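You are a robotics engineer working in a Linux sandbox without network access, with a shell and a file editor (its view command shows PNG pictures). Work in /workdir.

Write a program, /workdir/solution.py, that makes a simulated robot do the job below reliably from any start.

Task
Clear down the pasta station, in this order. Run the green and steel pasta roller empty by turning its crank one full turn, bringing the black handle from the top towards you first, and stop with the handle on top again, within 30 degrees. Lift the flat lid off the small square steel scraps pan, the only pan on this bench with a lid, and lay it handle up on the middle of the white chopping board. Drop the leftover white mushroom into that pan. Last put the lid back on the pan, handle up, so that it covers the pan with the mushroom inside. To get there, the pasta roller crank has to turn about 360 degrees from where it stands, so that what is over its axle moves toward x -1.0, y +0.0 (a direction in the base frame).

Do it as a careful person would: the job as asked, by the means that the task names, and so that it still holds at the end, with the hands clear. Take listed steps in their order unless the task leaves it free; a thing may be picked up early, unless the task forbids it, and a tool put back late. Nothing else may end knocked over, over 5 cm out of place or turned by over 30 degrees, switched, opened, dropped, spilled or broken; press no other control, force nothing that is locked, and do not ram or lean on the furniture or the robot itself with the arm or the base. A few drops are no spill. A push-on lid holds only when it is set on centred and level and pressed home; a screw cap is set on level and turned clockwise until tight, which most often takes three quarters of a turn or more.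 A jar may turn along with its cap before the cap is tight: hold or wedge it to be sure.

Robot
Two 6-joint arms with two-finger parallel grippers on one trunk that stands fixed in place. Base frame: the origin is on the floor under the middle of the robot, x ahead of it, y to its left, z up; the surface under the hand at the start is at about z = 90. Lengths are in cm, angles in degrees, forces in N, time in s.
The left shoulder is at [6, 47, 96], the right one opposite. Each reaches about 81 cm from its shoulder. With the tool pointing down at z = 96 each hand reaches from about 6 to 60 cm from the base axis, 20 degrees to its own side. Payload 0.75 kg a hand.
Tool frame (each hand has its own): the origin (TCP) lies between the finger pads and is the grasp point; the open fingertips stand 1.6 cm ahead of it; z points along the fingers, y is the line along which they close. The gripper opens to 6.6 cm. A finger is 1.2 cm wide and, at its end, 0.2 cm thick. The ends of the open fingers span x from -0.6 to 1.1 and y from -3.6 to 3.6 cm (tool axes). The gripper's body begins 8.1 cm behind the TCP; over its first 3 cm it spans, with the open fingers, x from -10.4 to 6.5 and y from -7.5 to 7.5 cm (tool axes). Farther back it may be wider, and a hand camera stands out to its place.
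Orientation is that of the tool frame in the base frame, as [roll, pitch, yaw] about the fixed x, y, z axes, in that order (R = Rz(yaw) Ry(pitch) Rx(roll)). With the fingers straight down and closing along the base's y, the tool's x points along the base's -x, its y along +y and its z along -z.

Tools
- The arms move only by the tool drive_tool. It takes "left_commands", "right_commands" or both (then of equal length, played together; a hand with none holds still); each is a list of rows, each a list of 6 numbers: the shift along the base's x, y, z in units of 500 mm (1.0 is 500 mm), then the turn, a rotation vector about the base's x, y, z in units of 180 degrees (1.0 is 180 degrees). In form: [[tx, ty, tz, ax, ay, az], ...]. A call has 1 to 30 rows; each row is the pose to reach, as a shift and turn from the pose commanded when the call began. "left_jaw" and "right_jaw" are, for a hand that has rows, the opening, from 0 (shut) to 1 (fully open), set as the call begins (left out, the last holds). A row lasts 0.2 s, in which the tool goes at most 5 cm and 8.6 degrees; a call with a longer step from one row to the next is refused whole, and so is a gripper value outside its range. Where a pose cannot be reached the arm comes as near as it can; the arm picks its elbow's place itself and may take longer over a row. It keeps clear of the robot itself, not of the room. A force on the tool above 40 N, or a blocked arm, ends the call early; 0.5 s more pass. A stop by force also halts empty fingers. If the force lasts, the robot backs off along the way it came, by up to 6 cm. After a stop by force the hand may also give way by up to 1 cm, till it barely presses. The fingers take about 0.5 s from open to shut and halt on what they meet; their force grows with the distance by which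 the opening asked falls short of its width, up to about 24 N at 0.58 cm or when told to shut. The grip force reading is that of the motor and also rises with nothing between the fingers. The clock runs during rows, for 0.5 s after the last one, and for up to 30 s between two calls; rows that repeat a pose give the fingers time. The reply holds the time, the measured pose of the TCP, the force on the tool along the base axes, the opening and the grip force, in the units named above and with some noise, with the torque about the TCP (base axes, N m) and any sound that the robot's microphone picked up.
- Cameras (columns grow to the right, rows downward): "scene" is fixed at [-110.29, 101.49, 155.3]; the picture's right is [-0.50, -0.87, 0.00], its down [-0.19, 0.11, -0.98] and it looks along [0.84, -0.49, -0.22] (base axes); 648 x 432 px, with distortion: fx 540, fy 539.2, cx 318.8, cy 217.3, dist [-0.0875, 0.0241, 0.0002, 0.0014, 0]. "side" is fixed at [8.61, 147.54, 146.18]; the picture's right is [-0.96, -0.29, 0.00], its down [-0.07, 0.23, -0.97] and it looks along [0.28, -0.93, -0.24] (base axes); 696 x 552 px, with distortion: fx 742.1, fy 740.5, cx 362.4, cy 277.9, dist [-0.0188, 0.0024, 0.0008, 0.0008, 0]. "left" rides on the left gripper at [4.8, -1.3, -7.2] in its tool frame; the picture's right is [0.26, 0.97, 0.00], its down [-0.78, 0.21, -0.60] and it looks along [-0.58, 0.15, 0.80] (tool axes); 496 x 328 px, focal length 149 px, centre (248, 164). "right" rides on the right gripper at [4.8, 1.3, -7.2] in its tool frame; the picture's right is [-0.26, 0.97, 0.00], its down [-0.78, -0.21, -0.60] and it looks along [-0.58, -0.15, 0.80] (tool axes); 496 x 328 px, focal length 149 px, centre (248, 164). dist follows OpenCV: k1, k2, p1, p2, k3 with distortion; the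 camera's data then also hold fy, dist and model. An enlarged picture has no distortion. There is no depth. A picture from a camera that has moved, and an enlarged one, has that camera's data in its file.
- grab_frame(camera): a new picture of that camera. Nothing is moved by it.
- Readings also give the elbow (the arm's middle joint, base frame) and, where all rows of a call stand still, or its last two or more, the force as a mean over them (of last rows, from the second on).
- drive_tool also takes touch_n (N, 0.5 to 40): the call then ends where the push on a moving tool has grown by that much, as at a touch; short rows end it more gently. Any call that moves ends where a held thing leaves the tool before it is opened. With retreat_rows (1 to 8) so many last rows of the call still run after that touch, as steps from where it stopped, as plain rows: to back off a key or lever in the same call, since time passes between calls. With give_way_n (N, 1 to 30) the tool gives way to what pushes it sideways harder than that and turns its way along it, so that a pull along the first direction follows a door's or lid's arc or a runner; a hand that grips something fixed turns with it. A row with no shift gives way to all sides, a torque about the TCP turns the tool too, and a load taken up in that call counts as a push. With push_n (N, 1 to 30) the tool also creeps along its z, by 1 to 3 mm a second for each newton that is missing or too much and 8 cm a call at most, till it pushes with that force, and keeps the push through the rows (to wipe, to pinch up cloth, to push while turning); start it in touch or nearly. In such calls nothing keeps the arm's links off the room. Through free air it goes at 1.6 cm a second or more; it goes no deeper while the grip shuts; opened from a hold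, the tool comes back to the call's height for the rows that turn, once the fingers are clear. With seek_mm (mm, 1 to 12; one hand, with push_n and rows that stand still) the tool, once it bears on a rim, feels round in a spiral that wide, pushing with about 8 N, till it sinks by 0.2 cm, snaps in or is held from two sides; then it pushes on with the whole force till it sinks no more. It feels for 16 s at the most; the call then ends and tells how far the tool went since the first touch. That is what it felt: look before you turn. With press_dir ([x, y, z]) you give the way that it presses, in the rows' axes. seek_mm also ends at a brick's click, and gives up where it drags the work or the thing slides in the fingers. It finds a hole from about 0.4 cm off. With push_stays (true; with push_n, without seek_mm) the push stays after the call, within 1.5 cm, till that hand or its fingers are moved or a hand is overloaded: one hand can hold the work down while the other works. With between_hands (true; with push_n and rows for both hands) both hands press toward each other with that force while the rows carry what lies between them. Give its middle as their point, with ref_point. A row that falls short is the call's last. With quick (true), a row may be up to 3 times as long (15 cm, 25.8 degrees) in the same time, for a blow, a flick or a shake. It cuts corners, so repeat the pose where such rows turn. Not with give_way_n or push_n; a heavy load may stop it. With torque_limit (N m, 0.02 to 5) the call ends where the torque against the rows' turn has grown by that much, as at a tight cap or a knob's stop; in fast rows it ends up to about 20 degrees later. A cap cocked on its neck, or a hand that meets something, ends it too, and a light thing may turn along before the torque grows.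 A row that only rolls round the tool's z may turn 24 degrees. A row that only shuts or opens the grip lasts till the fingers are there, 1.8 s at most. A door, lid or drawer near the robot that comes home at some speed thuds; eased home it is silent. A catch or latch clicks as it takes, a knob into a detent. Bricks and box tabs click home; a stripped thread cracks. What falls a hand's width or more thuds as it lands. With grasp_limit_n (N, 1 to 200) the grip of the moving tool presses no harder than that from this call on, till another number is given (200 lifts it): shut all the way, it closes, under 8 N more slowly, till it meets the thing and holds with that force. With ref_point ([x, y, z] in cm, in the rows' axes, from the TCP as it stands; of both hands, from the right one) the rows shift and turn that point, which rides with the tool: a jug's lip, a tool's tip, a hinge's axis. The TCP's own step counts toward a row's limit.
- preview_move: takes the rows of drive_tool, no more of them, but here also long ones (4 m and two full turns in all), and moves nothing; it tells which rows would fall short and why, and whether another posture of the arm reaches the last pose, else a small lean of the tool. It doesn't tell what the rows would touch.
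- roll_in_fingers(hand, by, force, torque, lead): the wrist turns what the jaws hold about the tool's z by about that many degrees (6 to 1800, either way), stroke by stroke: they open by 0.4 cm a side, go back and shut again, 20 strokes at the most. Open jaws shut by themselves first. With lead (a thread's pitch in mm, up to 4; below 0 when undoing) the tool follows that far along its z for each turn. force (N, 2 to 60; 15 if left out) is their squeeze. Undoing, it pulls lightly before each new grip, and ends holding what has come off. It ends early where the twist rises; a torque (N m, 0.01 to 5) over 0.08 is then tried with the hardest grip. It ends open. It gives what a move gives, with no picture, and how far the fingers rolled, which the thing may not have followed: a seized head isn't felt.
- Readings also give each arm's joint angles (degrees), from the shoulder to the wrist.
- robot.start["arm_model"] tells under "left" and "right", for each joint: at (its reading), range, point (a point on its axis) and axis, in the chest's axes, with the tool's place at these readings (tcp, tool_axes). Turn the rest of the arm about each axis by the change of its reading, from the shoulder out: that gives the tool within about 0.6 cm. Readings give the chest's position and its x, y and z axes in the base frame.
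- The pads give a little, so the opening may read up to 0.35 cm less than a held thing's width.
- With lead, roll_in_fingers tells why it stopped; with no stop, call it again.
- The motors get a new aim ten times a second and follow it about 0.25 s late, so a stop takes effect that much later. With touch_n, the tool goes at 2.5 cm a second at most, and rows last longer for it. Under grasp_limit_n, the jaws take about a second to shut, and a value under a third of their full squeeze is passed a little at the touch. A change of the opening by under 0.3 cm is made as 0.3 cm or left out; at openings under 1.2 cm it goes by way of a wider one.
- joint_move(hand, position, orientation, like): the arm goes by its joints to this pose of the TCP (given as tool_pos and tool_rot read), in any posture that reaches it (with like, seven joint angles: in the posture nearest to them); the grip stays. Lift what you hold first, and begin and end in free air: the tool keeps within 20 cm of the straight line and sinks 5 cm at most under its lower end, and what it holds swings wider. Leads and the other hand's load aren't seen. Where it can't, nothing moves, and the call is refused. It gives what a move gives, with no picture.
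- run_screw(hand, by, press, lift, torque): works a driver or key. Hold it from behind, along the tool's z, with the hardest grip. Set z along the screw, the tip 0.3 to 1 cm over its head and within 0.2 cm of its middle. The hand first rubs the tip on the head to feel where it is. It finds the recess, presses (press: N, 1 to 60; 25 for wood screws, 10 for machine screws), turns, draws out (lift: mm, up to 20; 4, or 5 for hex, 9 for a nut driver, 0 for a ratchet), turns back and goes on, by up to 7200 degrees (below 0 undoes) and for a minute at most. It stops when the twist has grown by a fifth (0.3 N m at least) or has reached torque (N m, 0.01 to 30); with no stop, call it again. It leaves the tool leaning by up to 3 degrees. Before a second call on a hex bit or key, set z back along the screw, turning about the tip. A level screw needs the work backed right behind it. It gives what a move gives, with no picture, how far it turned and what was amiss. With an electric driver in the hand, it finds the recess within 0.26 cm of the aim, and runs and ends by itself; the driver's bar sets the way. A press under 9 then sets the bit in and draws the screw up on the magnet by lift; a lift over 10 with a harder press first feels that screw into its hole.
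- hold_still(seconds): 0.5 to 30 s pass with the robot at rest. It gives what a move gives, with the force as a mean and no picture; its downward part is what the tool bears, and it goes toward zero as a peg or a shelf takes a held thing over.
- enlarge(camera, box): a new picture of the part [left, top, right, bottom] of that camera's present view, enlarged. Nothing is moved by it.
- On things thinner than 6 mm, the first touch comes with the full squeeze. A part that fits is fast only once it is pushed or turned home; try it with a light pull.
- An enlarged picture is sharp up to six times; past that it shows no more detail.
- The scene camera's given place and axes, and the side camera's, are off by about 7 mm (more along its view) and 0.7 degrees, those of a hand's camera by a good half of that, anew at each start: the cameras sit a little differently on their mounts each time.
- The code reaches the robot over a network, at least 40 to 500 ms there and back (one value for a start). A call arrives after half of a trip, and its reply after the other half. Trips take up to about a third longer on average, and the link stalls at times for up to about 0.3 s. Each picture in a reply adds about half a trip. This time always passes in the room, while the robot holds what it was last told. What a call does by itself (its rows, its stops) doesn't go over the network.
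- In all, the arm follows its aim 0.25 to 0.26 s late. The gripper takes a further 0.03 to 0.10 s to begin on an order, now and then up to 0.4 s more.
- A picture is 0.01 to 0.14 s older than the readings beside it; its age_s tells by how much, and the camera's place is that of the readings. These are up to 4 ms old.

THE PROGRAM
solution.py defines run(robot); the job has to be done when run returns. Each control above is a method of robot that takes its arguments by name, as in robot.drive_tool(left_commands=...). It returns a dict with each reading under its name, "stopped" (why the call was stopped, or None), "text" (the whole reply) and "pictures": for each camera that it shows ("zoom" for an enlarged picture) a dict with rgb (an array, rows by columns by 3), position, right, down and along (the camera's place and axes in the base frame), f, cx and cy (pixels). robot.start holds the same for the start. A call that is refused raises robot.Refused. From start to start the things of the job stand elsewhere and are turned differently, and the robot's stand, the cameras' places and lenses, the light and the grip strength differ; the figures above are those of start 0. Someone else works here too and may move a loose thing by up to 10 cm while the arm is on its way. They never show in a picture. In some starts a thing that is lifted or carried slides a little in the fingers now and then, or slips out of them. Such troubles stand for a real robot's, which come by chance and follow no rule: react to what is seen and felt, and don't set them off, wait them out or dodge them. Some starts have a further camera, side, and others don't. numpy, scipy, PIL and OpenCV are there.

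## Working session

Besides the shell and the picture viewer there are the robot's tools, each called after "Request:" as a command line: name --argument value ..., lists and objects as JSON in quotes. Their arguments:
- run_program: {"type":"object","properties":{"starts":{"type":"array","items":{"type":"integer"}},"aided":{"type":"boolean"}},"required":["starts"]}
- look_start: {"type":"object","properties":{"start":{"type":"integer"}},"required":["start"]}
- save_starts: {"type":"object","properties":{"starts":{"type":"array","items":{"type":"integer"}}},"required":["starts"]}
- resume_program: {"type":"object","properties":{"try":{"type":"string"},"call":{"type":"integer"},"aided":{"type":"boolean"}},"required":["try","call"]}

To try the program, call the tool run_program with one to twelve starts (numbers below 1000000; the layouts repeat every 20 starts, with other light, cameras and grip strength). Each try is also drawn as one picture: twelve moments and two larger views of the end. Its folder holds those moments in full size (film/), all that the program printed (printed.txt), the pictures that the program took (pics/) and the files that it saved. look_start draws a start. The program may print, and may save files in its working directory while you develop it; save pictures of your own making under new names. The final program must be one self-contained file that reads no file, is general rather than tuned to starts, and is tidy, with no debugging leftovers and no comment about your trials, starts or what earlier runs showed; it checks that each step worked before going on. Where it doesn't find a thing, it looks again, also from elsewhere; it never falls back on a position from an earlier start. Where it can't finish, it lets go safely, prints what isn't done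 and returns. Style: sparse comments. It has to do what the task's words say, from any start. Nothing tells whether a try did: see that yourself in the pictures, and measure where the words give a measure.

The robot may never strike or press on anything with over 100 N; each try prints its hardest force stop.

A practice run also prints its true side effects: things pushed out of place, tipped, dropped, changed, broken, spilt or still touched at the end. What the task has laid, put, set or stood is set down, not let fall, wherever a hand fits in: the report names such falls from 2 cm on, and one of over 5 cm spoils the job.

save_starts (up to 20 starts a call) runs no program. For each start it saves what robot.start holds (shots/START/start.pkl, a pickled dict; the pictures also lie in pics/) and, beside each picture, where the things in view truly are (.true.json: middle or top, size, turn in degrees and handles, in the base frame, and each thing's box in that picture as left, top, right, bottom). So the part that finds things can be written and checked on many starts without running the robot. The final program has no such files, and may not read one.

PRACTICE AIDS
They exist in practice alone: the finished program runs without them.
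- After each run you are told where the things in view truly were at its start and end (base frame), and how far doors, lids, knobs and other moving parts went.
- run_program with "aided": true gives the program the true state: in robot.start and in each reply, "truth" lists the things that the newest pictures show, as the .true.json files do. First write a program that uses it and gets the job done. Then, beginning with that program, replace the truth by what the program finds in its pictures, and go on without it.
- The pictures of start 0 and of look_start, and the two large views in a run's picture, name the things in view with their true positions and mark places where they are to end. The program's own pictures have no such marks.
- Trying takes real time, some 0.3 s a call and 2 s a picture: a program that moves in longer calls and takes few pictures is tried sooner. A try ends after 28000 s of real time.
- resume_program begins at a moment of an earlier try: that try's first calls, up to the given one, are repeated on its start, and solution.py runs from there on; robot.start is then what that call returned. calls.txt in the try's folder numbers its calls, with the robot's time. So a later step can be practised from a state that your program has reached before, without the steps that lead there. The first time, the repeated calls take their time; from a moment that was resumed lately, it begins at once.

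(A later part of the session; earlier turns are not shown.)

Request:
run_program --starts '[0,3,8,13,14,15,17,19]' --aided true

```text
start 0: the program crashed; ended at 130 s after 67 calls; force stops 0; side effects: none; picture: runs/014_start0/film.png
truly, at the start (base frame, cm): pasta roller crank middle [58.5, 36.9, 108.9], turned to 0.0 degrees (shut 0.0, open 360.0); sixth-size lid middle [48.0, 9.0, 98.1], turned 0.0 degrees; white prep board middle [46.0, -20.0, 90.6], turned 90.0 degrees; mushroom middle [50.7, 24.7, 91.5], turned 58.0 degrees; sixth-size pan middle [48.0, 9.0, 93.2], turned 0.0 degrees; pizza base middle [44.0, -50.0, 90.3], turned 0.0 degrees; ramekin of garlic oil middle [37.0, -68.0, 92.0], turned 0.0 degrees; measuring jug middle [43.0, -80.0, 97.2], turned 90.0 degrees; washed lettuce heart middle [67.2, -46.0, 92.4], turned 30.0 degrees; front pasta roll middle [54.3, 52.0, 101.5], turned to 0.0 degrees (shut 0.0, open 360.0); washed lettuce heart middle [67.3, -55.1, 92.4], turned 15.0 degrees; third-size pan middle [67.0, -55.0, 93.2], turned 90.0 degrees
truly, at the end (base frame, cm): pasta roller crank middle [58.6, 36.9, 108.9], turned to 359.6 degrees (shut 0.0, open 360.0); sixth-size lid middle [48.0, 9.0, 98.1], turned 0.0 degrees; white prep board middle [46.0, -20.0, 90.6], turned 90.0 degrees; mushroom middle [50.7, 24.7, 91.5], turned 58.0 degrees; sixth-size pan middle [48.0, 9.0, 93.2], turned 0.0 degrees; stand mixer speed dial middle [75.5, 30.3, 118.8], turned to 0.0 degrees (shut 0.0, open 120.0); front pasta roll middle [54.3, 52.0, 101.5], turned to -359.6 degrees (shut 0.0, open 360.0); back pasta roll middle [58.5, 52.0, 101.5], turned to 359.6 degrees (shut 0.0, open 360.0); stand mixer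 head middle [82.9, 23.0, 118.6], turned to 0.0 degrees (shut 0.0, open 50.0); stand mixer middle [84.0, 23.0, 101.2], turned 90.0 degrees; pizza base middle [44.0, -50.0, 90.3], turned 0.0 degrees; stand mixer beater middle [91.0, 23.0, 103.1], turned to 0.0 degrees (shut 0.0, open 180.0); mixer bowl middle [91.0, 24.8, 101.6], turned 90.0 degrees
truly, parts that move: pasta roller crank turns from 0 (shut) to 360 (open) degrees: 0 at the start, 0 to 359.6 on the way, 359.6 at the end; front pasta roll turns from 0 (shut) to 360 (open) degrees: 0 at the start, -359.6 to 0 on the way, -359.6 at the end; stand mixer speed dial turns from 0 (shut) to 120 (open) degrees: 0 at the start, 0 to 0 on the way, 0 at the end; back pasta roll turns from 0 (shut) to 360 (open) degrees: 0 at the start, 0 to 359.6 on the way, 359.6 at the end; stand mixer head turns from 0 (shut) to 50 (open) degrees: 0 at the start, 0 to 0 on the way, 0 at the end; stand mixer beater turns from 0 (shut) to 180 (open) degrees: 0 at the start, 0 to 0 on the way, 0 at the end
crank 358 359.6
Traceback (most recent call last):
  File "solution.py", line 806, in run
    try: _run(Spy(robot))
         ~~~~^^^^^^^^^^^^
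  File "solution.py", line 775, in run
    step()
    ~~~~^^
  File "solution.py", line 687, in lid_to_board
    arm = self.move_lid(middle)
  File "solution.py", line 657, in move_lid
    arm, hold = self.approach("lid", lambda: self.plan_lid(goals), (13, 5))
                ~~~~~~~~~~~~~^^^^^^^^^^^^^^^^^^^^^^^^^^^^^^^^^^^^^^^^^^^^^^
  File "solution.py", line 545, in approach
    arm, grip = plan()
                ~~~~^^
  File "solution.py", line 657, in <lambda>
    arm, hold = self.approach("lid", lambda: self.plan_lid(goals), (13, 5))
                                             ~~~~~~~~~~~~~^^^^^^^
  File "solution.py", line 652, in plan_lid
    arm, hold, self.at["lid"], self.lid_end = self.lid_route(goals)
    ^^^^^^^^^^^^^^^^^^^^^^^^^^^^^^^^^^^^^^^
TypeError: cannot unpack non-iterable NoneType object

start 3: the program crashed; ended at 134 s after 78 calls; force stops 0; side effects: none; picture: runs/014_start3/film.png
truly, at the start (base frame, cm): pasta roller crank middle [58.5, 36.9, 108.9], turned to 0.0 degrees (shut 0.0, open 360.0); sixth-size lid middle [48.0, 9.0, 98.1], turned 0.0 degrees; white prep board middle [46.0, -20.0, 90.6], turned 90.0 degrees; mushroom middle [32.4, 21.0, 91.5], turned 85.0 degrees; sixth-size pan middle [48.0, 9.0, 93.2], turned 0.0 degrees; pizza base middle [44.0, -50.0, 90.3], turned 0.0 degrees; ramekin of garlic oil middle [37.0, -68.0, 92.0], turned 0.0 degrees; measuring jug middle [43.0, -80.0, 97.2], turned 90.0 degrees; front pasta roll middle [54.3, 52.0, 101.5], turned to 0.0 degrees (shut 0.0, open 360.0); washed lettuce heart middle [67.2, -46.0, 92.4], turned 30.0 degrees; washed lettuce heart middle [67.3, -55.1, 92.4], turned 15.0 degrees; third-size pan middle [67.0, -55.0, 93.2], turned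 90.0 degrees
truly, at the end (base frame, cm): pasta roller crank middle [58.3, 36.9, 108.9], turned to 361.8 degrees (shut 0.0, open 360.0); sixth-size lid middle [48.0, 9.0, 98.1], turned 0.0 degrees; white prep board middle [46.0, -20.0, 90.6], turned 90.0 degrees; mushroom middle [32.4, 21.0, 91.5], turned 85.0 degrees; sixth-size pan middle [48.0, 9.0, 93.2], turned 0.0 degrees; stand mixer speed dial middle [75.5, 30.3, 118.8], turned to 0.0 degrees (shut 0.0, open 120.0); front pasta roll middle [54.3, 52.0, 101.5], turned to -361.8 degrees (shut 0.0, open 360.0); back pasta roll middle [58.5, 52.0, 101.5], turned to 361.8 degrees (shut 0.0, open 360.0); stand mixer head middle [82.9, 23.0, 118.6], turned to 0.0 degrees (shut 0.0, open 50.0); stand mixer middle [84.0, 23.0, 101.2], turned 90.0 degrees; stand mixer beater middle [91.0, 23.0, 103.1], turned to 0.0 degrees (shut 0.0, open 180.0); pizza base middle [44.0, -50.0, 90.3], turned 0.0 degrees; mixer bowl middle [91.0, 24.8, 101.6], turned 90.0 degrees
truly, parts that move: pasta roller crank turns from 0 (shut) to 360 (open) degrees: 0 at the start, 0 to 361.8 on the way, 361.8 at the end; front pasta roll turns from 0 (shut) to 360 (open) degrees: 0 at the start, -361.8 to 0 on the way, -361.8 at the end; stand mixer speed dial turns from 0 (shut) to 120 (open) degrees: 0 at the start, 0 to 0 on the way, 0 at the end; back pasta roll turns from 0 (shut) to 360 (open) degrees: 0 at the start, 0 to 361.8 on the way, 361.8 at the end; stand mixer head turns from 0 (shut) to 50 (open) degrees: 0 at the start, 0 to 0 on the way, 0 at the end; stand mixer beater turns from 0 (shut) to 180 (open) degrees: 0 at the start, 0 to 0 on the way, 0 at the end
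crank 359 361.8
Traceback (most recent call last):
  File "solution.py", line 806, in run
    try: _run(Spy(robot))
         ~~~~^^^^^^^^^^^^
  File "solution.py", line 775, in run
    step()
    ~~~~^^
  File "solution.py", line 687, in lid_to_board
    arm = self.move_lid(middle)
  File "solution.py", line 657, in move_lid
    arm, hold = self.approach("lid", lambda: self.plan_lid(goals), (13, 5))
                ~~~~~~~~~~~~~^^^^^^^^^^^^^^^^^^^^^^^^^^^^^^^^^^^^^^^^^^^^^^
  File "solution.py", line 545, in approach
    arm, grip = plan()
                ~~~~^^
  File "solution.py", line 657, in <lambda>
    arm, hold = self.approach("lid", lambda: self.plan_lid(goals), (13, 5))
                                             ~~~~~~~~~~~~~^^^^^^^
  File "solution.py", line 652, in plan_lid
    arm, hold, self.at["lid"], self.lid_end = self.lid_route(goals)
    ^^^^^^^^^^^^^^^^^^^^^^^^^^^^^^^^^^^^^^^
TypeError: cannot unpack non-iterable NoneType object

start 8: the program crashed; ended at 165 s after 94 calls; force stops 1, the hardest at 40 N; side effects: none; picture: runs/014_start8/film.png
truly, at the start (base frame, cm): pasta roller crank middle [63.5, 41.9, 108.9], turned to 0.0 degrees (shut 0.0, open 360.0); sixth-size lid middle [53.0, 14.0, 98.1], turned 0.0 degrees; white prep board middle [51.0, -15.0, 90.6], turned 90.0 degrees; mushroom middle [58.1, 28.1, 91.5], turned -59.0 degrees; sixth-size pan middle [53.0, 14.0, 93.2], turned 0.0 degrees; ramekin of garlic oil middle [42.0, -63.0, 92.0], turned 0.0 degrees; pizza base middle [49.0, -45.0, 90.3], turned 0.0 degrees; measuring jug middle [48.0, -75.0, 97.2], turned 90.0 degrees
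truly, at the end (base frame, cm): pasta roller crank middle [63.7, 41.9, 108.9], turned to 358.6 degrees (shut 0.0, open 360.0); sixth-size lid middle [53.0, 14.0, 98.1], turned 0.0 degrees; white prep board middle [51.0, -15.0, 90.6], turned 90.0 degrees; mushroom middle [58.1, 28.1, 91.5], turned -59.0 degrees; sixth-size pan middle [53.0, 14.0, 93.2], turned 0.0 degrees; stand mixer speed dial middle [80.5, 35.3, 118.8], turned to 0.0 degrees (shut 0.0, open 120.0); front pasta roll middle [59.3, 57.0, 101.5], turned to -358.6 degrees (shut 0.0, open 360.0); back pasta roll middle [63.5, 57.0, 101.5], turned to 358.6 degrees (shut 0.0, open 360.0); stand mixer head middle [87.9, 28.0, 118.6], turned to 0.0 degrees (shut 0.0, open 50.0); stand mixer middle [89.0, 28.0, 101.2], turned 90.0 degrees; pizza base middle [49.0, -45.0, 90.3], turned 0.0 degrees; stand mixer beater middle [96.0, 28.0, 103.1], turned to 0.0 degrees (shut 0.0, open 180.0)
truly, parts that move: pasta roller crank turns from 0 (shut) to 360 (open) degrees: 0 at the start, 0 to 358.6 on the way, 358.6 at the end; stand mixer speed dial turns from 0 (shut) to 120 (open) degrees: 0 at the start, 0 to 0 on the way, 0 at the end; front pasta roll turns from 0 (shut) to 360 (open) degrees: 0 at the start, -358.6 to 0 on the way, -358.6 at the end; back pasta roll turns from 0 (shut) to 360 (open) degrees: 0 at the start, 0 to 358.6 on the way, 358.6 at the end; stand mixer head turns from 0 (shut) to 50 (open) degrees: 0 at the start, 0 to 0 on the way, 0 at the end; stand mixer beater turns from 0 (shut) to 180 (open) degrees: 0 at the start, 0 to 0 on the way, 0 at the end
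  STOP 112.0 stopped in row 10 (left hand): the force on the tool passed its limit at 40 N (the reading
crank 360 358.6
Traceback (most recent call last):
  File "solution.py", line 806, in run
    try: _run(Spy(robot))
         ~~~~^^^^^^^^^^^^
  File "solution.py", line 775, in run
    step()
    ~~~~^^
  File "solution.py", line 687, in lid_to_board
    arm = self.move_lid(middle)
  File "solution.py", line 657, in move_lid
    arm, hold = self.approach("lid", lambda: self.plan_lid(goals), (13, 5))
                ~~~~~~~~~~~~~^^^^^^^^^^^^^^^^^^^^^^^^^^^^^^^^^^^^^^^^^^^^^^
  File "solution.py", line 545, in approach
    arm, grip = plan()
                ~~~~^^
  File "solution.py", line 657, in <lambda>
    arm, hold = self.approach("lid", lambda: self.plan_lid(goals), (13, 5))
                                             ~~~~~~~~~~~~~^^^^^^^
  File "solution.py", line 652, in plan_lid
    arm, hold, self.at["lid"], self.lid_end = self.lid_route(goals)
    ^^^^^^^^^^^^^^^^^^^^^^^^^^^^^^^^^^^^^^^
TypeError: cannot unpack non-iterable NoneType object

start 13: the program crashed; ended at 112 s after 70 calls; force stops 0; side effects: none; picture: runs/014_start13/film.png
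truly, at the start (base frame, cm): pasta roller crank middle [58.5, 46.9, 108.9], turned to 0.0 degrees (shut 0.0, open 360.0); sixth-size lid middle [48.0, 19.0, 98.1], turned 0.0 degrees; white prep board middle [46.0, -10.0, 90.6], turned 90.0 degrees; mushroom middle [41.5, 36.7, 91.5], turned -103.0 degrees; sixth-size pan middle [48.0, 19.0, 93.2], turned 0.0 degrees; ramekin of garlic oil middle [37.0, -58.0, 92.0], turned 0.0 degrees; pizza base middle [44.0, -40.0, 90.3], turned 0.0 degrees; measuring jug middle [43.0, -70.0, 97.2], turned 90.0 degrees; front pasta roll middle [54.3, 62.0, 101.5], turned to 0.0 degrees (shut 0.0, open 360.0); washed lettuce heart middle [67.3, -45.1, 92.4], turned 15.0 degrees; back pasta roll middle [58.5, 62.0, 101.5], turned to 0.0 degrees (shut 0.0, open 360.0); third-size pan middle [67.0, -45.0, 93.2], turned 90.0 degrees; washed lettuce heart middle [66.9, -54.1, 92.4], turned 0.0 degrees
truly, at the end (base frame, cm): pasta roller crank middle [58.5, 46.9, 108.9], turned to 359.9 degrees (shut 0.0, open 360.0); sixth-size lid middle [48.0, 19.0, 98.1], turned 0.0 degrees; white prep board middle [46.0, -10.0, 90.6], turned 90.0 degrees; mushroom middle [41.5, 36.7, 91.5], turned -103.0 degrees; sixth-size pan middle [48.0, 19.0, 93.2], turned 0.0 degrees; stand mixer speed dial middle [75.5, 40.3, 118.8], turned to 0.0 degrees (shut 0.0, open 120.0); front pasta roll middle [54.3, 62.0, 101.5], turned to -359.9 degrees (shut 0.0, open 360.0); back pasta roll middle [58.5, 62.0, 101.5], turned to 359.9 degrees (shut 0.0, open 360.0); stand mixer head middle [82.9, 33.0, 118.6], turned to 0.0 degrees (shut 0.0, open 50.0); stand mixer middle [84.0, 33.0, 101.2], turned 90.0 degrees; pizza base middle [44.0, -40.0,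 90.3], turned 0.0 degrees; stand mixer beater middle [91.0, 33.0, 103.1], turned to 0.0 degrees (shut 0.0, open 180.0); mixer bowl middle [91.0, 34.8, 101.6], turned 90.0 degrees
truly, parts that move: pasta roller crank turns from 0 (shut) to 360 (open) degrees: 0 at the start, -3.5 to 359.9 on the way, 359.9 at the end; front pasta roll turns from 0 (shut) to 360 (open) degrees: 0 at the start, -359.9 to 3.5 on the way, -359.9 at the end; back pasta roll turns from 0 (shut) to 360 (open) degrees: 0 at the start, -3.5 to 359.9 on the way, 359.9 at the end; stand mixer speed dial turns from 0 (shut) to 120 (open) degrees: 0 at the start, 0 to 0 on the way, 0 at the end; stand mixer head turns from 0 (shut) to 50 (open) degrees: 0 at the start, 0 to 0 on the way, 0 at the end; stand mixer beater turns from 0 (shut) to 180 (open) degrees: 0 at the start, 0 to 0 on the way, 0 at the end
crank 359 359.9
Traceback (most recent call last):
  File "solution.py", line 806, in run
    try: _run(Spy(robot))
         ~~~~^^^^^^^^^^^^
  File "solution.py", line 775, in run
    step()
    ~~~~^^
  File "solution.py", line 687, in lid_to_board
    arm = self.move_lid(middle)
  File "solution.py", line 657, in move_lid
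    arm, hold = self.approach("lid", lambda: self.plan_lid(goals), (13, 5))
                ~~~~~~~~~~~~~^^^^^^^^^^^^^^^^^^^^^^^^^^^^^^^^^^^^^^^^^^^^^^
  File "solution.py", line 545, in approach
    arm, grip = plan()
                ~~~~^^
  File "solution.py", line 657, in <lambda>
    arm, hold = self.approach("lid", lambda: self.plan_lid(goals), (13, 5))
                                             ~~~~~~~~~~~~~^^^^^^^
  File "solution.py", line 652, in plan_lid
    arm, hold, self.at["lid"], self.lid_end = self.lid_route(goals)
    ^^^^^^^^^^^^^^^^^^^^^^^^^^^^^^^^^^^^^^^
TypeError: cannot unpack non-iterable NoneType object

start 14: the program crashed; ended at 129 s after 80 calls; force stops 0; side effects: none; picture: runs/014_start14/film.png
truly, at the start (base frame, cm): pasta roller crank middle [58.5, 31.9, 108.9], turned to 0.0 degrees (shut 0.0, open 360.0); sixth-size lid middle [48.0, 4.0, 98.1], turned 0.0 degrees; white prep board middle [46.0, -25.0, 90.6], turned 90.0 degrees; mushroom middle [50.8, 20.2, 91.5], turned 48.0 degrees; sixth-size pan middle [48.0, 4.0, 93.2], turned 0.0 degrees; front pasta roll middle [54.3, 47.0, 101.5], turned to 0.0 degrees (shut 0.0, open 360.0); pizza base middle [44.0, -55.0, 90.3], turned 0.0 degrees; back pasta roll middle [58.5, 47.0, 101.5], turned to 0.0 degrees (shut 0.0, open 360.0); ramekin of garlic oil middle [37.0, -73.0, 92.0], turned 0.0 degrees; washed lettuce heart middle [67.2, -51.0, 92.4], turned 30.0 degrees; measuring jug middle [43.0, -85.0, 97.2], turned 90.0 degrees
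truly, at the end (base frame, cm): pasta roller crank middle [58.4, 31.9, 108.9], turned to 360.4 degrees (shut 0.0, open 360.0); sixth-size lid middle [48.0, 4.0, 98.1], turned 0.0 degrees; white prep board middle [46.0, -25.0, 90.6], turned 90.0 degrees; mushroom middle [50.8, 20.2, 91.5], turned 48.0 degrees; sixth-size pan middle [48.0, 4.0, 93.2], turned 0.0 degrees; stand mixer speed dial middle [75.5, 25.3, 118.8], turned to 0.0 degrees (shut 0.0, open 120.0); front pasta roll middle [54.3, 47.0, 101.5], turned to -360.4 degrees (shut 0.0, open 360.0); back pasta roll middle [58.5, 47.0, 101.5], turned to 360.4 degrees (shut 0.0, open 360.0); stand mixer head middle [82.9, 18.0, 118.6], turned to 0.0 degrees (shut 0.0, open 50.0); stand mixer middle [84.0, 18.0, 101.2], turned 90.0 degrees; stand mixer beater middle [91.0, 18.0, 103.1], turned to 0.0 degrees (shut 0.0, open 180.0); mixer bowl middle [91.0, 19.8, 101.6], turned 90.0 degrees
truly, parts that move: pasta roller crank turns from 0 (shut) to 360 (open) degrees: 0 at the start, -1.5 to 360.4 on the way, 360.4 at the end; front pasta roll turns from 0 (shut) to 360 (open) degrees: 0 at the start, -360.4 to 1.5 on the way, -360.4 at the end; back pasta roll turns from 0 (shut) to 360 (open) degrees: 0 at the start, -1.5 to 360.4 on the way, 360.4 at the end; stand mixer speed dial turns from 0 (shut) to 120 (open) degrees: 0 at the start, 0 to 0 on the way, 0 at the end; stand mixer head turns from 0 (shut) to 50 (open) degrees: 0 at the start, 0 to 0 on the way, 0 at the end; stand mixer beater turns from 0 (shut) to 180 (open) degrees: 0 at the start, 0 to 0 on the way, 0 at the end
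crank 359 360.4
Traceback (most recent call last):
  File "solution.py", line 806, in run
    try: _run(Spy(robot))
         ~~~~^^^^^^^^^^^^
  File "solution.py", line 775, in run
    step()
    ~~~~^^
  File "solution.py", line 687, in lid_to_board
    arm = self.move_lid(middle)
  File "solution.py", line 657, in move_lid
    arm, hold = self.approach("lid", lambda: self.plan_lid(goals), (13, 5))
                ~~~~~~~~~~~~~^^^^^^^^^^^^^^^^^^^^^^^^^^^^^^^^^^^^^^^^^^^^^^
  File "solution.py", line 545, in approach
    arm, grip = plan()
                ~~~~^^
  File "solution.py", line 657, in <lambda>
    arm, hold = self.approach("lid", lambda: self.plan_lid(goals), (13, 5))
                                             ~~~~~~~~~~~~~^^^^^^^
  File "solution.py", line 652, in plan_lid
    arm, hold, self.at["lid"], self.lid_end = self.lid_route(goals)
    ^^^^^^^^^^^^^^^^^^^^^^^^^^^^^^^^^^^^^^^
TypeError: cannot unpack non-iterable NoneType object

start 15: the program crashed; ended at 121 s after 68 calls; force stops 0; side effects: none; picture: runs/014_start15/film.png
truly, at the start (base frame, cm): pasta roller crank middle [58.5, 36.9, 108.9], turned to 0.0 degrees (shut 0.0, open 360.0); sixth-size lid middle [48.0, 9.0, 98.1], turned 0.0 degrees; white prep board middle [46.0, -20.0, 90.6], turned 90.0 degrees; mushroom middle [41.2, 33.9, 91.5], turned 145.0 degrees; sixth-size pan middle [48.0, 9.0, 93.2], turned 0.0 degrees; pizza base middle [44.0, -50.0, 90.3], turned 0.0 degrees; ramekin of garlic oil middle [37.0, -68.0, 92.0], turned 0.0 degrees; measuring jug middle [43.0, -80.0, 97.2], turned 90.0 degrees; front pasta roll middle [54.3, 52.0, 101.5], turned to 0.0 degrees (shut 0.0, open 360.0); washed lettuce heart middle [67.2, -46.0, 92.4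], turned 30.0 degrees; washed lettuce heart middle [67.3, -55.1, 92.4], turned 15.0 degrees; third-size pan middle [67.0, -55.0, 93.2], turned 90.0 degrees
truly, at the end (base frame, cm): pasta roller crank middle [58.2, 36.9, 108.9], turned to 362.1 degrees (shut 0.0, open 360.0); sixth-size lid middle [48.0, 9.0, 98.1], turned 0.0 degrees; white prep board middle [46.0, -20.0, 90.6], turned 90.0 degrees; mushroom middle [41.2, 33.9, 91.5], turned 145.0 degrees; sixth-size pan middle [48.0, 9.0, 93.2], turned 0.0 degrees; stand mixer speed dial middle [75.5, 30.3, 118.8], turned to 0.0 degrees (shut 0.0, open 120.0); front pasta roll middle [54.3, 52.0, 101.5], turned to -362.1 degrees (shut 0.0, open 360.0); back pasta roll middle [58.5, 52.0, 101.5], turned to 362.1 degrees (shut 0.0, open 360.0); stand mixer head middle [82.9, 23.0, 118.6], turned to 0.0 degrees (shut 0.0, open 50.0); stand mixer middle [84.0, 23.0, 101.2], turned 90.0 degrees; stand mixer beater middle [91.0, 23.0, 103.1], turned to 0.0 degrees (shut 0.0, open 180.0); pizza base middle [44.0, -50.0, 90.3], turned 0.0 degrees; mixer bowl middle [91.0, 24.8, 101.6], turned 90.0 degrees
truly, parts that move: pasta roller crank turns from 0 (shut) to 360 (open) degrees: 0 at the start, -0.2 to 362.1 on the way, 362.1 at the end; front pasta roll turns from 0 (shut) to 360 (open) degrees: 0 at the start, -362.1 to 0.2 on the way, -362.1 at the end; stand mixer speed dial turns from 0 (shut) to 120 (open) degrees: 0 at the start, 0 to 0 on the way, 0 at the end; back pasta roll turns from 0 (shut) to 360 (open) degrees: 0 at the start, -0.2 to 362.1 on the way, 362.1 at the end; stand mixer head turns from 0 (shut) to 50 (open) degrees: 0 at the start, 0 to 0 on the way, 0 at the end; stand mixer beater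 turns from 0 (shut) to 180 (open) degrees: 0 at the start, 0 to 0 on the way, 0 at the end
crank 359 362.1
Traceback (most recent call last):
  File "solution.py", line 806, in run
    try: _run(Spy(robot))
         ~~~~^^^^^^^^^^^^
  File "solution.py", line 775, in run
    step()
    ~~~~^^
  File "solution.py", line 687, in lid_to_board
    arm = self.move_lid(middle)
  File "solution.py", line 657, in move_lid
    arm, hold = self.approach("lid", lambda: self.plan_lid(goals), (13, 5))
                ~~~~~~~~~~~~~^^^^^^^^^^^^^^^^^^^^^^^^^^^^^^^^^^^^^^^^^^^^^^
  File "solution.py", line 545, in approach
    arm, grip = plan()
                ~~~~^^
  File "solution.py", line 657, in <lambda>
    arm, hold = self.approach("lid", lambda: self.plan_lid(goals), (13, 5))
                                             ~~~~~~~~~~~~~^^^^^^^
  File "solution.py", line 652, in plan_lid
    arm, hold, self.at["lid"], self.lid_end = self.lid_route(goals)
    ^^^^^^^^^^^^^^^^^^^^^^^^^^^^^^^^^^^^^^^
TypeError: cannot unpack non-iterable NoneType object

start 17: the program crashed; ended at 140 s after 73 calls; force stops 0; side effects: none; picture: runs/014_start17/film.png
truly, at the start (base frame, cm): pasta roller crank middle [58.5, 41.9, 108.9], turned to 0.0 degrees (shut 0.0, open 360.0); sixth-size lid middle [48.0, 14.0, 98.1], turned 0.0 degrees; white prep board middle [46.0, -15.0, 90.6], turned 90.0 degrees; mushroom middle [30.7, 29.6, 91.5], turned -117.0 degrees; sixth-size pan middle [48.0, 14.0, 93.2], turned 0.0 degrees; pizza base middle [44.0, -45.0, 90.3], turned 0.0 degrees; ramekin of garlic oil middle [37.0, -63.0, 92.0], turned 0.0 degrees; measuring jug middle [43.0, -75.0, 97.2], turned 90.0 degrees; front pasta roll middle [54.3, 57.0, 101.5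], turned to 0.0 degrees (shut 0.0, open 360.0); washed lettuce heart middle [67.3, -50.1, 92.4], turned 15.0 degrees; third-size pan middle [67.0, -50.0, 93.2], turned 90.0 degrees; back pasta roll middle [58.5, 57.0, 101.5], turned to 0.0 degrees (shut 0.0, open 360.0); washed lettuce heart middle [67.2, -41.0, 92.4], turned 30.0 degrees
truly, at the end (base frame, cm): pasta roller crank middle [58.4, 41.9, 108.9], turned to 360.7 degrees (shut 0.0, open 360.0); sixth-size lid middle [48.0, 14.0, 98.1], turned 0.0 degrees; white prep board middle [46.0, -15.0, 90.6], turned 90.0 degrees; mushroom middle [30.7, 29.6, 91.5], turned -117.0 degrees; sixth-size pan middle [48.0, 14.0, 93.2], turned 0.0 degrees; stand mixer speed dial middle [75.5, 35.3, 118.8], turned to 0.0 degrees (shut 0.0, open 120.0); front pasta roll middle [54.3, 57.0, 101.5], turned to -360.7 degrees (shut 0.0, open 360.0); back pasta roll middle [58.5, 57.0, 101.5], turned to 360.7 degrees (shut 0.0, open 360.0); stand mixer head middle [82.9, 28.0, 118.6], turned to 0.0 degrees (shut 0.0, open 50.0); stand mixer middle [84.0, 28.0, 101.2], turned 90.0 degrees; pizza base middle [44.0, -45.0, 90.3], turned 0.0 degrees; stand mixer beater middle [91.0, 28.0, 103.1], turned to 0.0 degrees (shut 0.0, open 180.0); mixer bowl middle [91.0, 29.8, 101.6], turned 90.0 degrees
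truly, parts that move: pasta roller crank turns from 0 (shut) to 360 (open) degrees: 0 at the start, -1.7 to 360.7 on the way, 360.7 at the end; front pasta roll turns from 0 (shut) to 360 (open) degrees: 0 at the start, -360.7 to 1.7 on the way, -360.7 at the end; back pasta roll turns from 0 (shut) to 360 (open) degrees: 0 at the start, -1.7 to 360.7 on the way, 360.7 at the end; stand mixer speed dial turns from 0 (shut) to 120 (open) degrees: 0 at the start, 0 to 0 on the way, 0 at the end; stand mixer head turns from 0 (shut) to 50 (open) degrees: 0 at the start, 0 to 0 on the way, 0 at the end; stand mixer beater turns from 0 (shut) to 180 (open) degrees: 0 at the start, 0 to 0 on the way, 0 at the end
crank 359 360.7
Traceback (most recent call last):
  File "solution.py", line 806, in run
    try: _run(Spy(robot))
         ~~~~^^^^^^^^^^^^
  File "solution.py", line 775, in run
    step()
    ~~~~^^
  File "solution.py", line 687, in lid_to_board
    arm = self.move_lid(middle)
  File "solution.py", line 657, in move_lid
    arm, hold = self.approach("lid", lambda: self.plan_lid(goals), (13, 5))
                ~~~~~~~~~~~~~^^^^^^^^^^^^^^^^^^^^^^^^^^^^^^^^^^^^^^^^^^^^^^
  File "solution.py", line 545, in approach
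    arm, grip = plan()
                ~~~~^^
  File "solution.py", line 657, in <lambda>
    arm, hold = self.approach("lid", lambda: self.plan_lid(goals), (13, 5))
                                             ~~~~~~~~~~~~~^^^^^^^
  File "solution.py", line 652, in plan_lid
    arm, hold, self.at["lid"], self.lid_end = self.lid_route(goals)
    ^^^^^^^^^^^^^^^^^^^^^^^^^^^^^^^^^^^^^^^
TypeError: cannot unpack non-iterable NoneType object

start 19: the program crashed; ended at 128 s after 70 calls; force stops 0; side effects: none; picture: runs/014_start19/film.png
truly, at the start (base frame, cm): pasta roller crank middle [58.5, 41.9, 108.9], turned to 0.0 degrees (shut 0.0, open 360.0); sixth-size lid middle [48.0, 14.0, 98.1], turned 0.0 degrees; white prep board middle [46.0, -15.0, 90.6], turned 90.0 degrees; mushroom middle [41.5, 40.7, 91.5], turned 76.0 degrees; sixth-size pan middle [48.0, 14.0, 93.2], turned 0.0 degrees; pizza base middle [44.0, -45.0, 90.3], turned 0.0 degrees; ramekin of garlic oil middle [37.0, -63.0, 92.0], turned 0.0 degrees; measuring jug middle [43.0, -75.0, 97.2], turned 90.0 degrees; front pasta roll middle [54.3, 57.0, 101.5], turned to 0.0 degrees (shut 0.0, open 360.0); washed lettuce heart middle [67.3, -50.1, 92.4], turned 15.0 degrees; third-size pan middle [67.0, -50.0, 93.2], turned 90.0 degrees; washed lettuce heart middle [67.2, -41.0, 92.4], turned 30.0 degrees; back pasta roll middle [58.5, 57.0, 101.5], turned to 0.0 degrees (shut 0.0, open 360.0)
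truly, at the end (base frame, cm): pasta roller crank middle [58.3, 41.9, 108.9], turned to 361.3 degrees (shut 0.0, open 360.0); sixth-size lid middle [48.0, 14.0, 98.1], turned 0.0 degrees; white prep board middle [46.0, -15.0, 90.6], turned 90.0 degrees; mushroom middle [41.5, 40.7, 91.5], turned 76.0 degrees; sixth-size pan middle [48.0, 14.0, 93.2], turned 0.0 degrees; stand mixer speed dial middle [75.5, 35.3, 118.8], turned to 0.0 degrees (shut 0.0, open 120.0); front pasta roll middle [54.3, 57.0, 101.5], turned to -361.3 degrees (shut 0.0, open 360.0); back pasta roll middle [58.5, 57.0, 101.5], turned to 361.3 degrees (shut 0.0, open 360.0); stand mixer head middle [82.9, 28.0, 118.6], turned to 0.0 degrees (shut 0.0, open 50.0); stand mixer middle [84.0, 28.0, 101.2], turned 90.0 degrees; pizza base middle [44.0, -45.0, 90.3], turned 0.0 degrees; stand mixer beater middle [91.0, 28.0, 103.1], turned to 0.0 degrees (shut 0.0, open 180.0); mixer bowl middle [91.0, 29.8, 101.6], turned 90.0 degrees
truly, parts that move: pasta roller crank turns from 0 (shut) to 360 (open) degrees: 0 at the start, -0.3 to 361.3 on the way, 361.3 at the end; front pasta roll turns from 0 (shut) to 360 (open) degrees: 0 at the start, -361.3 to 0.3 on the way, -361.3 at the end; back pasta roll turns from 0 (shut) to 360 (open) degrees: 0 at the start, -0.3 to 361.3 on the way, 361.3 at the end; stand mixer speed dial turns from 0 (shut) to 120 (open) degrees: 0 at the start, 0 to 0 on the way, 0 at the end; stand mixer head turns from 0 (shut) to 50 (open) degrees: 0 at the start, 0 to 0 on the way, 0 at the end; stand mixer beater turns from 0 (shut) to 180 (open) degrees: 0 at the start, 0 to 0 on the way, 0 at the end
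crank 359 361.3
Traceback (most recent call last):
  File "solution.py", line 806, in run
    try: _run(Spy(robot))
         ~~~~^^^^^^^^^^^^
  File "solution.py", line 775, in run
    step()
    ~~~~^^
  File "solution.py", line 687, in lid_to_board
    arm = self.move_lid(middle)
  File "solution.py", line 657, in move_lid
    arm, hold = self.approach("lid", lambda: self.plan_lid(goals), (13, 5))
                ~~~~~~~~~~~~~^^^^^^^^^^^^^^^^^^^^^^^^^^^^^^^^^^^^^^^^^^^^^^
  File "solution.py", line 545, in approach
    arm, grip = plan()
                ~~~~^^
  File "solution.py", line 657, in <lambda>
    arm, hold = self.approach("lid", lambda: self.plan_lid(goals), (13, 5))
                                             ~~~~~~~~~~~~~^^^^^^^
  File "solution.py", line 652, in plan_lid
    arm, hold, self.at["lid"], self.lid_end = self.lid_route(goals)
    ^^^^^^^^^^^^^^^^^^^^^^^^^^^^^^^^^^^^^^^
TypeError: cannot unpack non-iterable NoneType object
```

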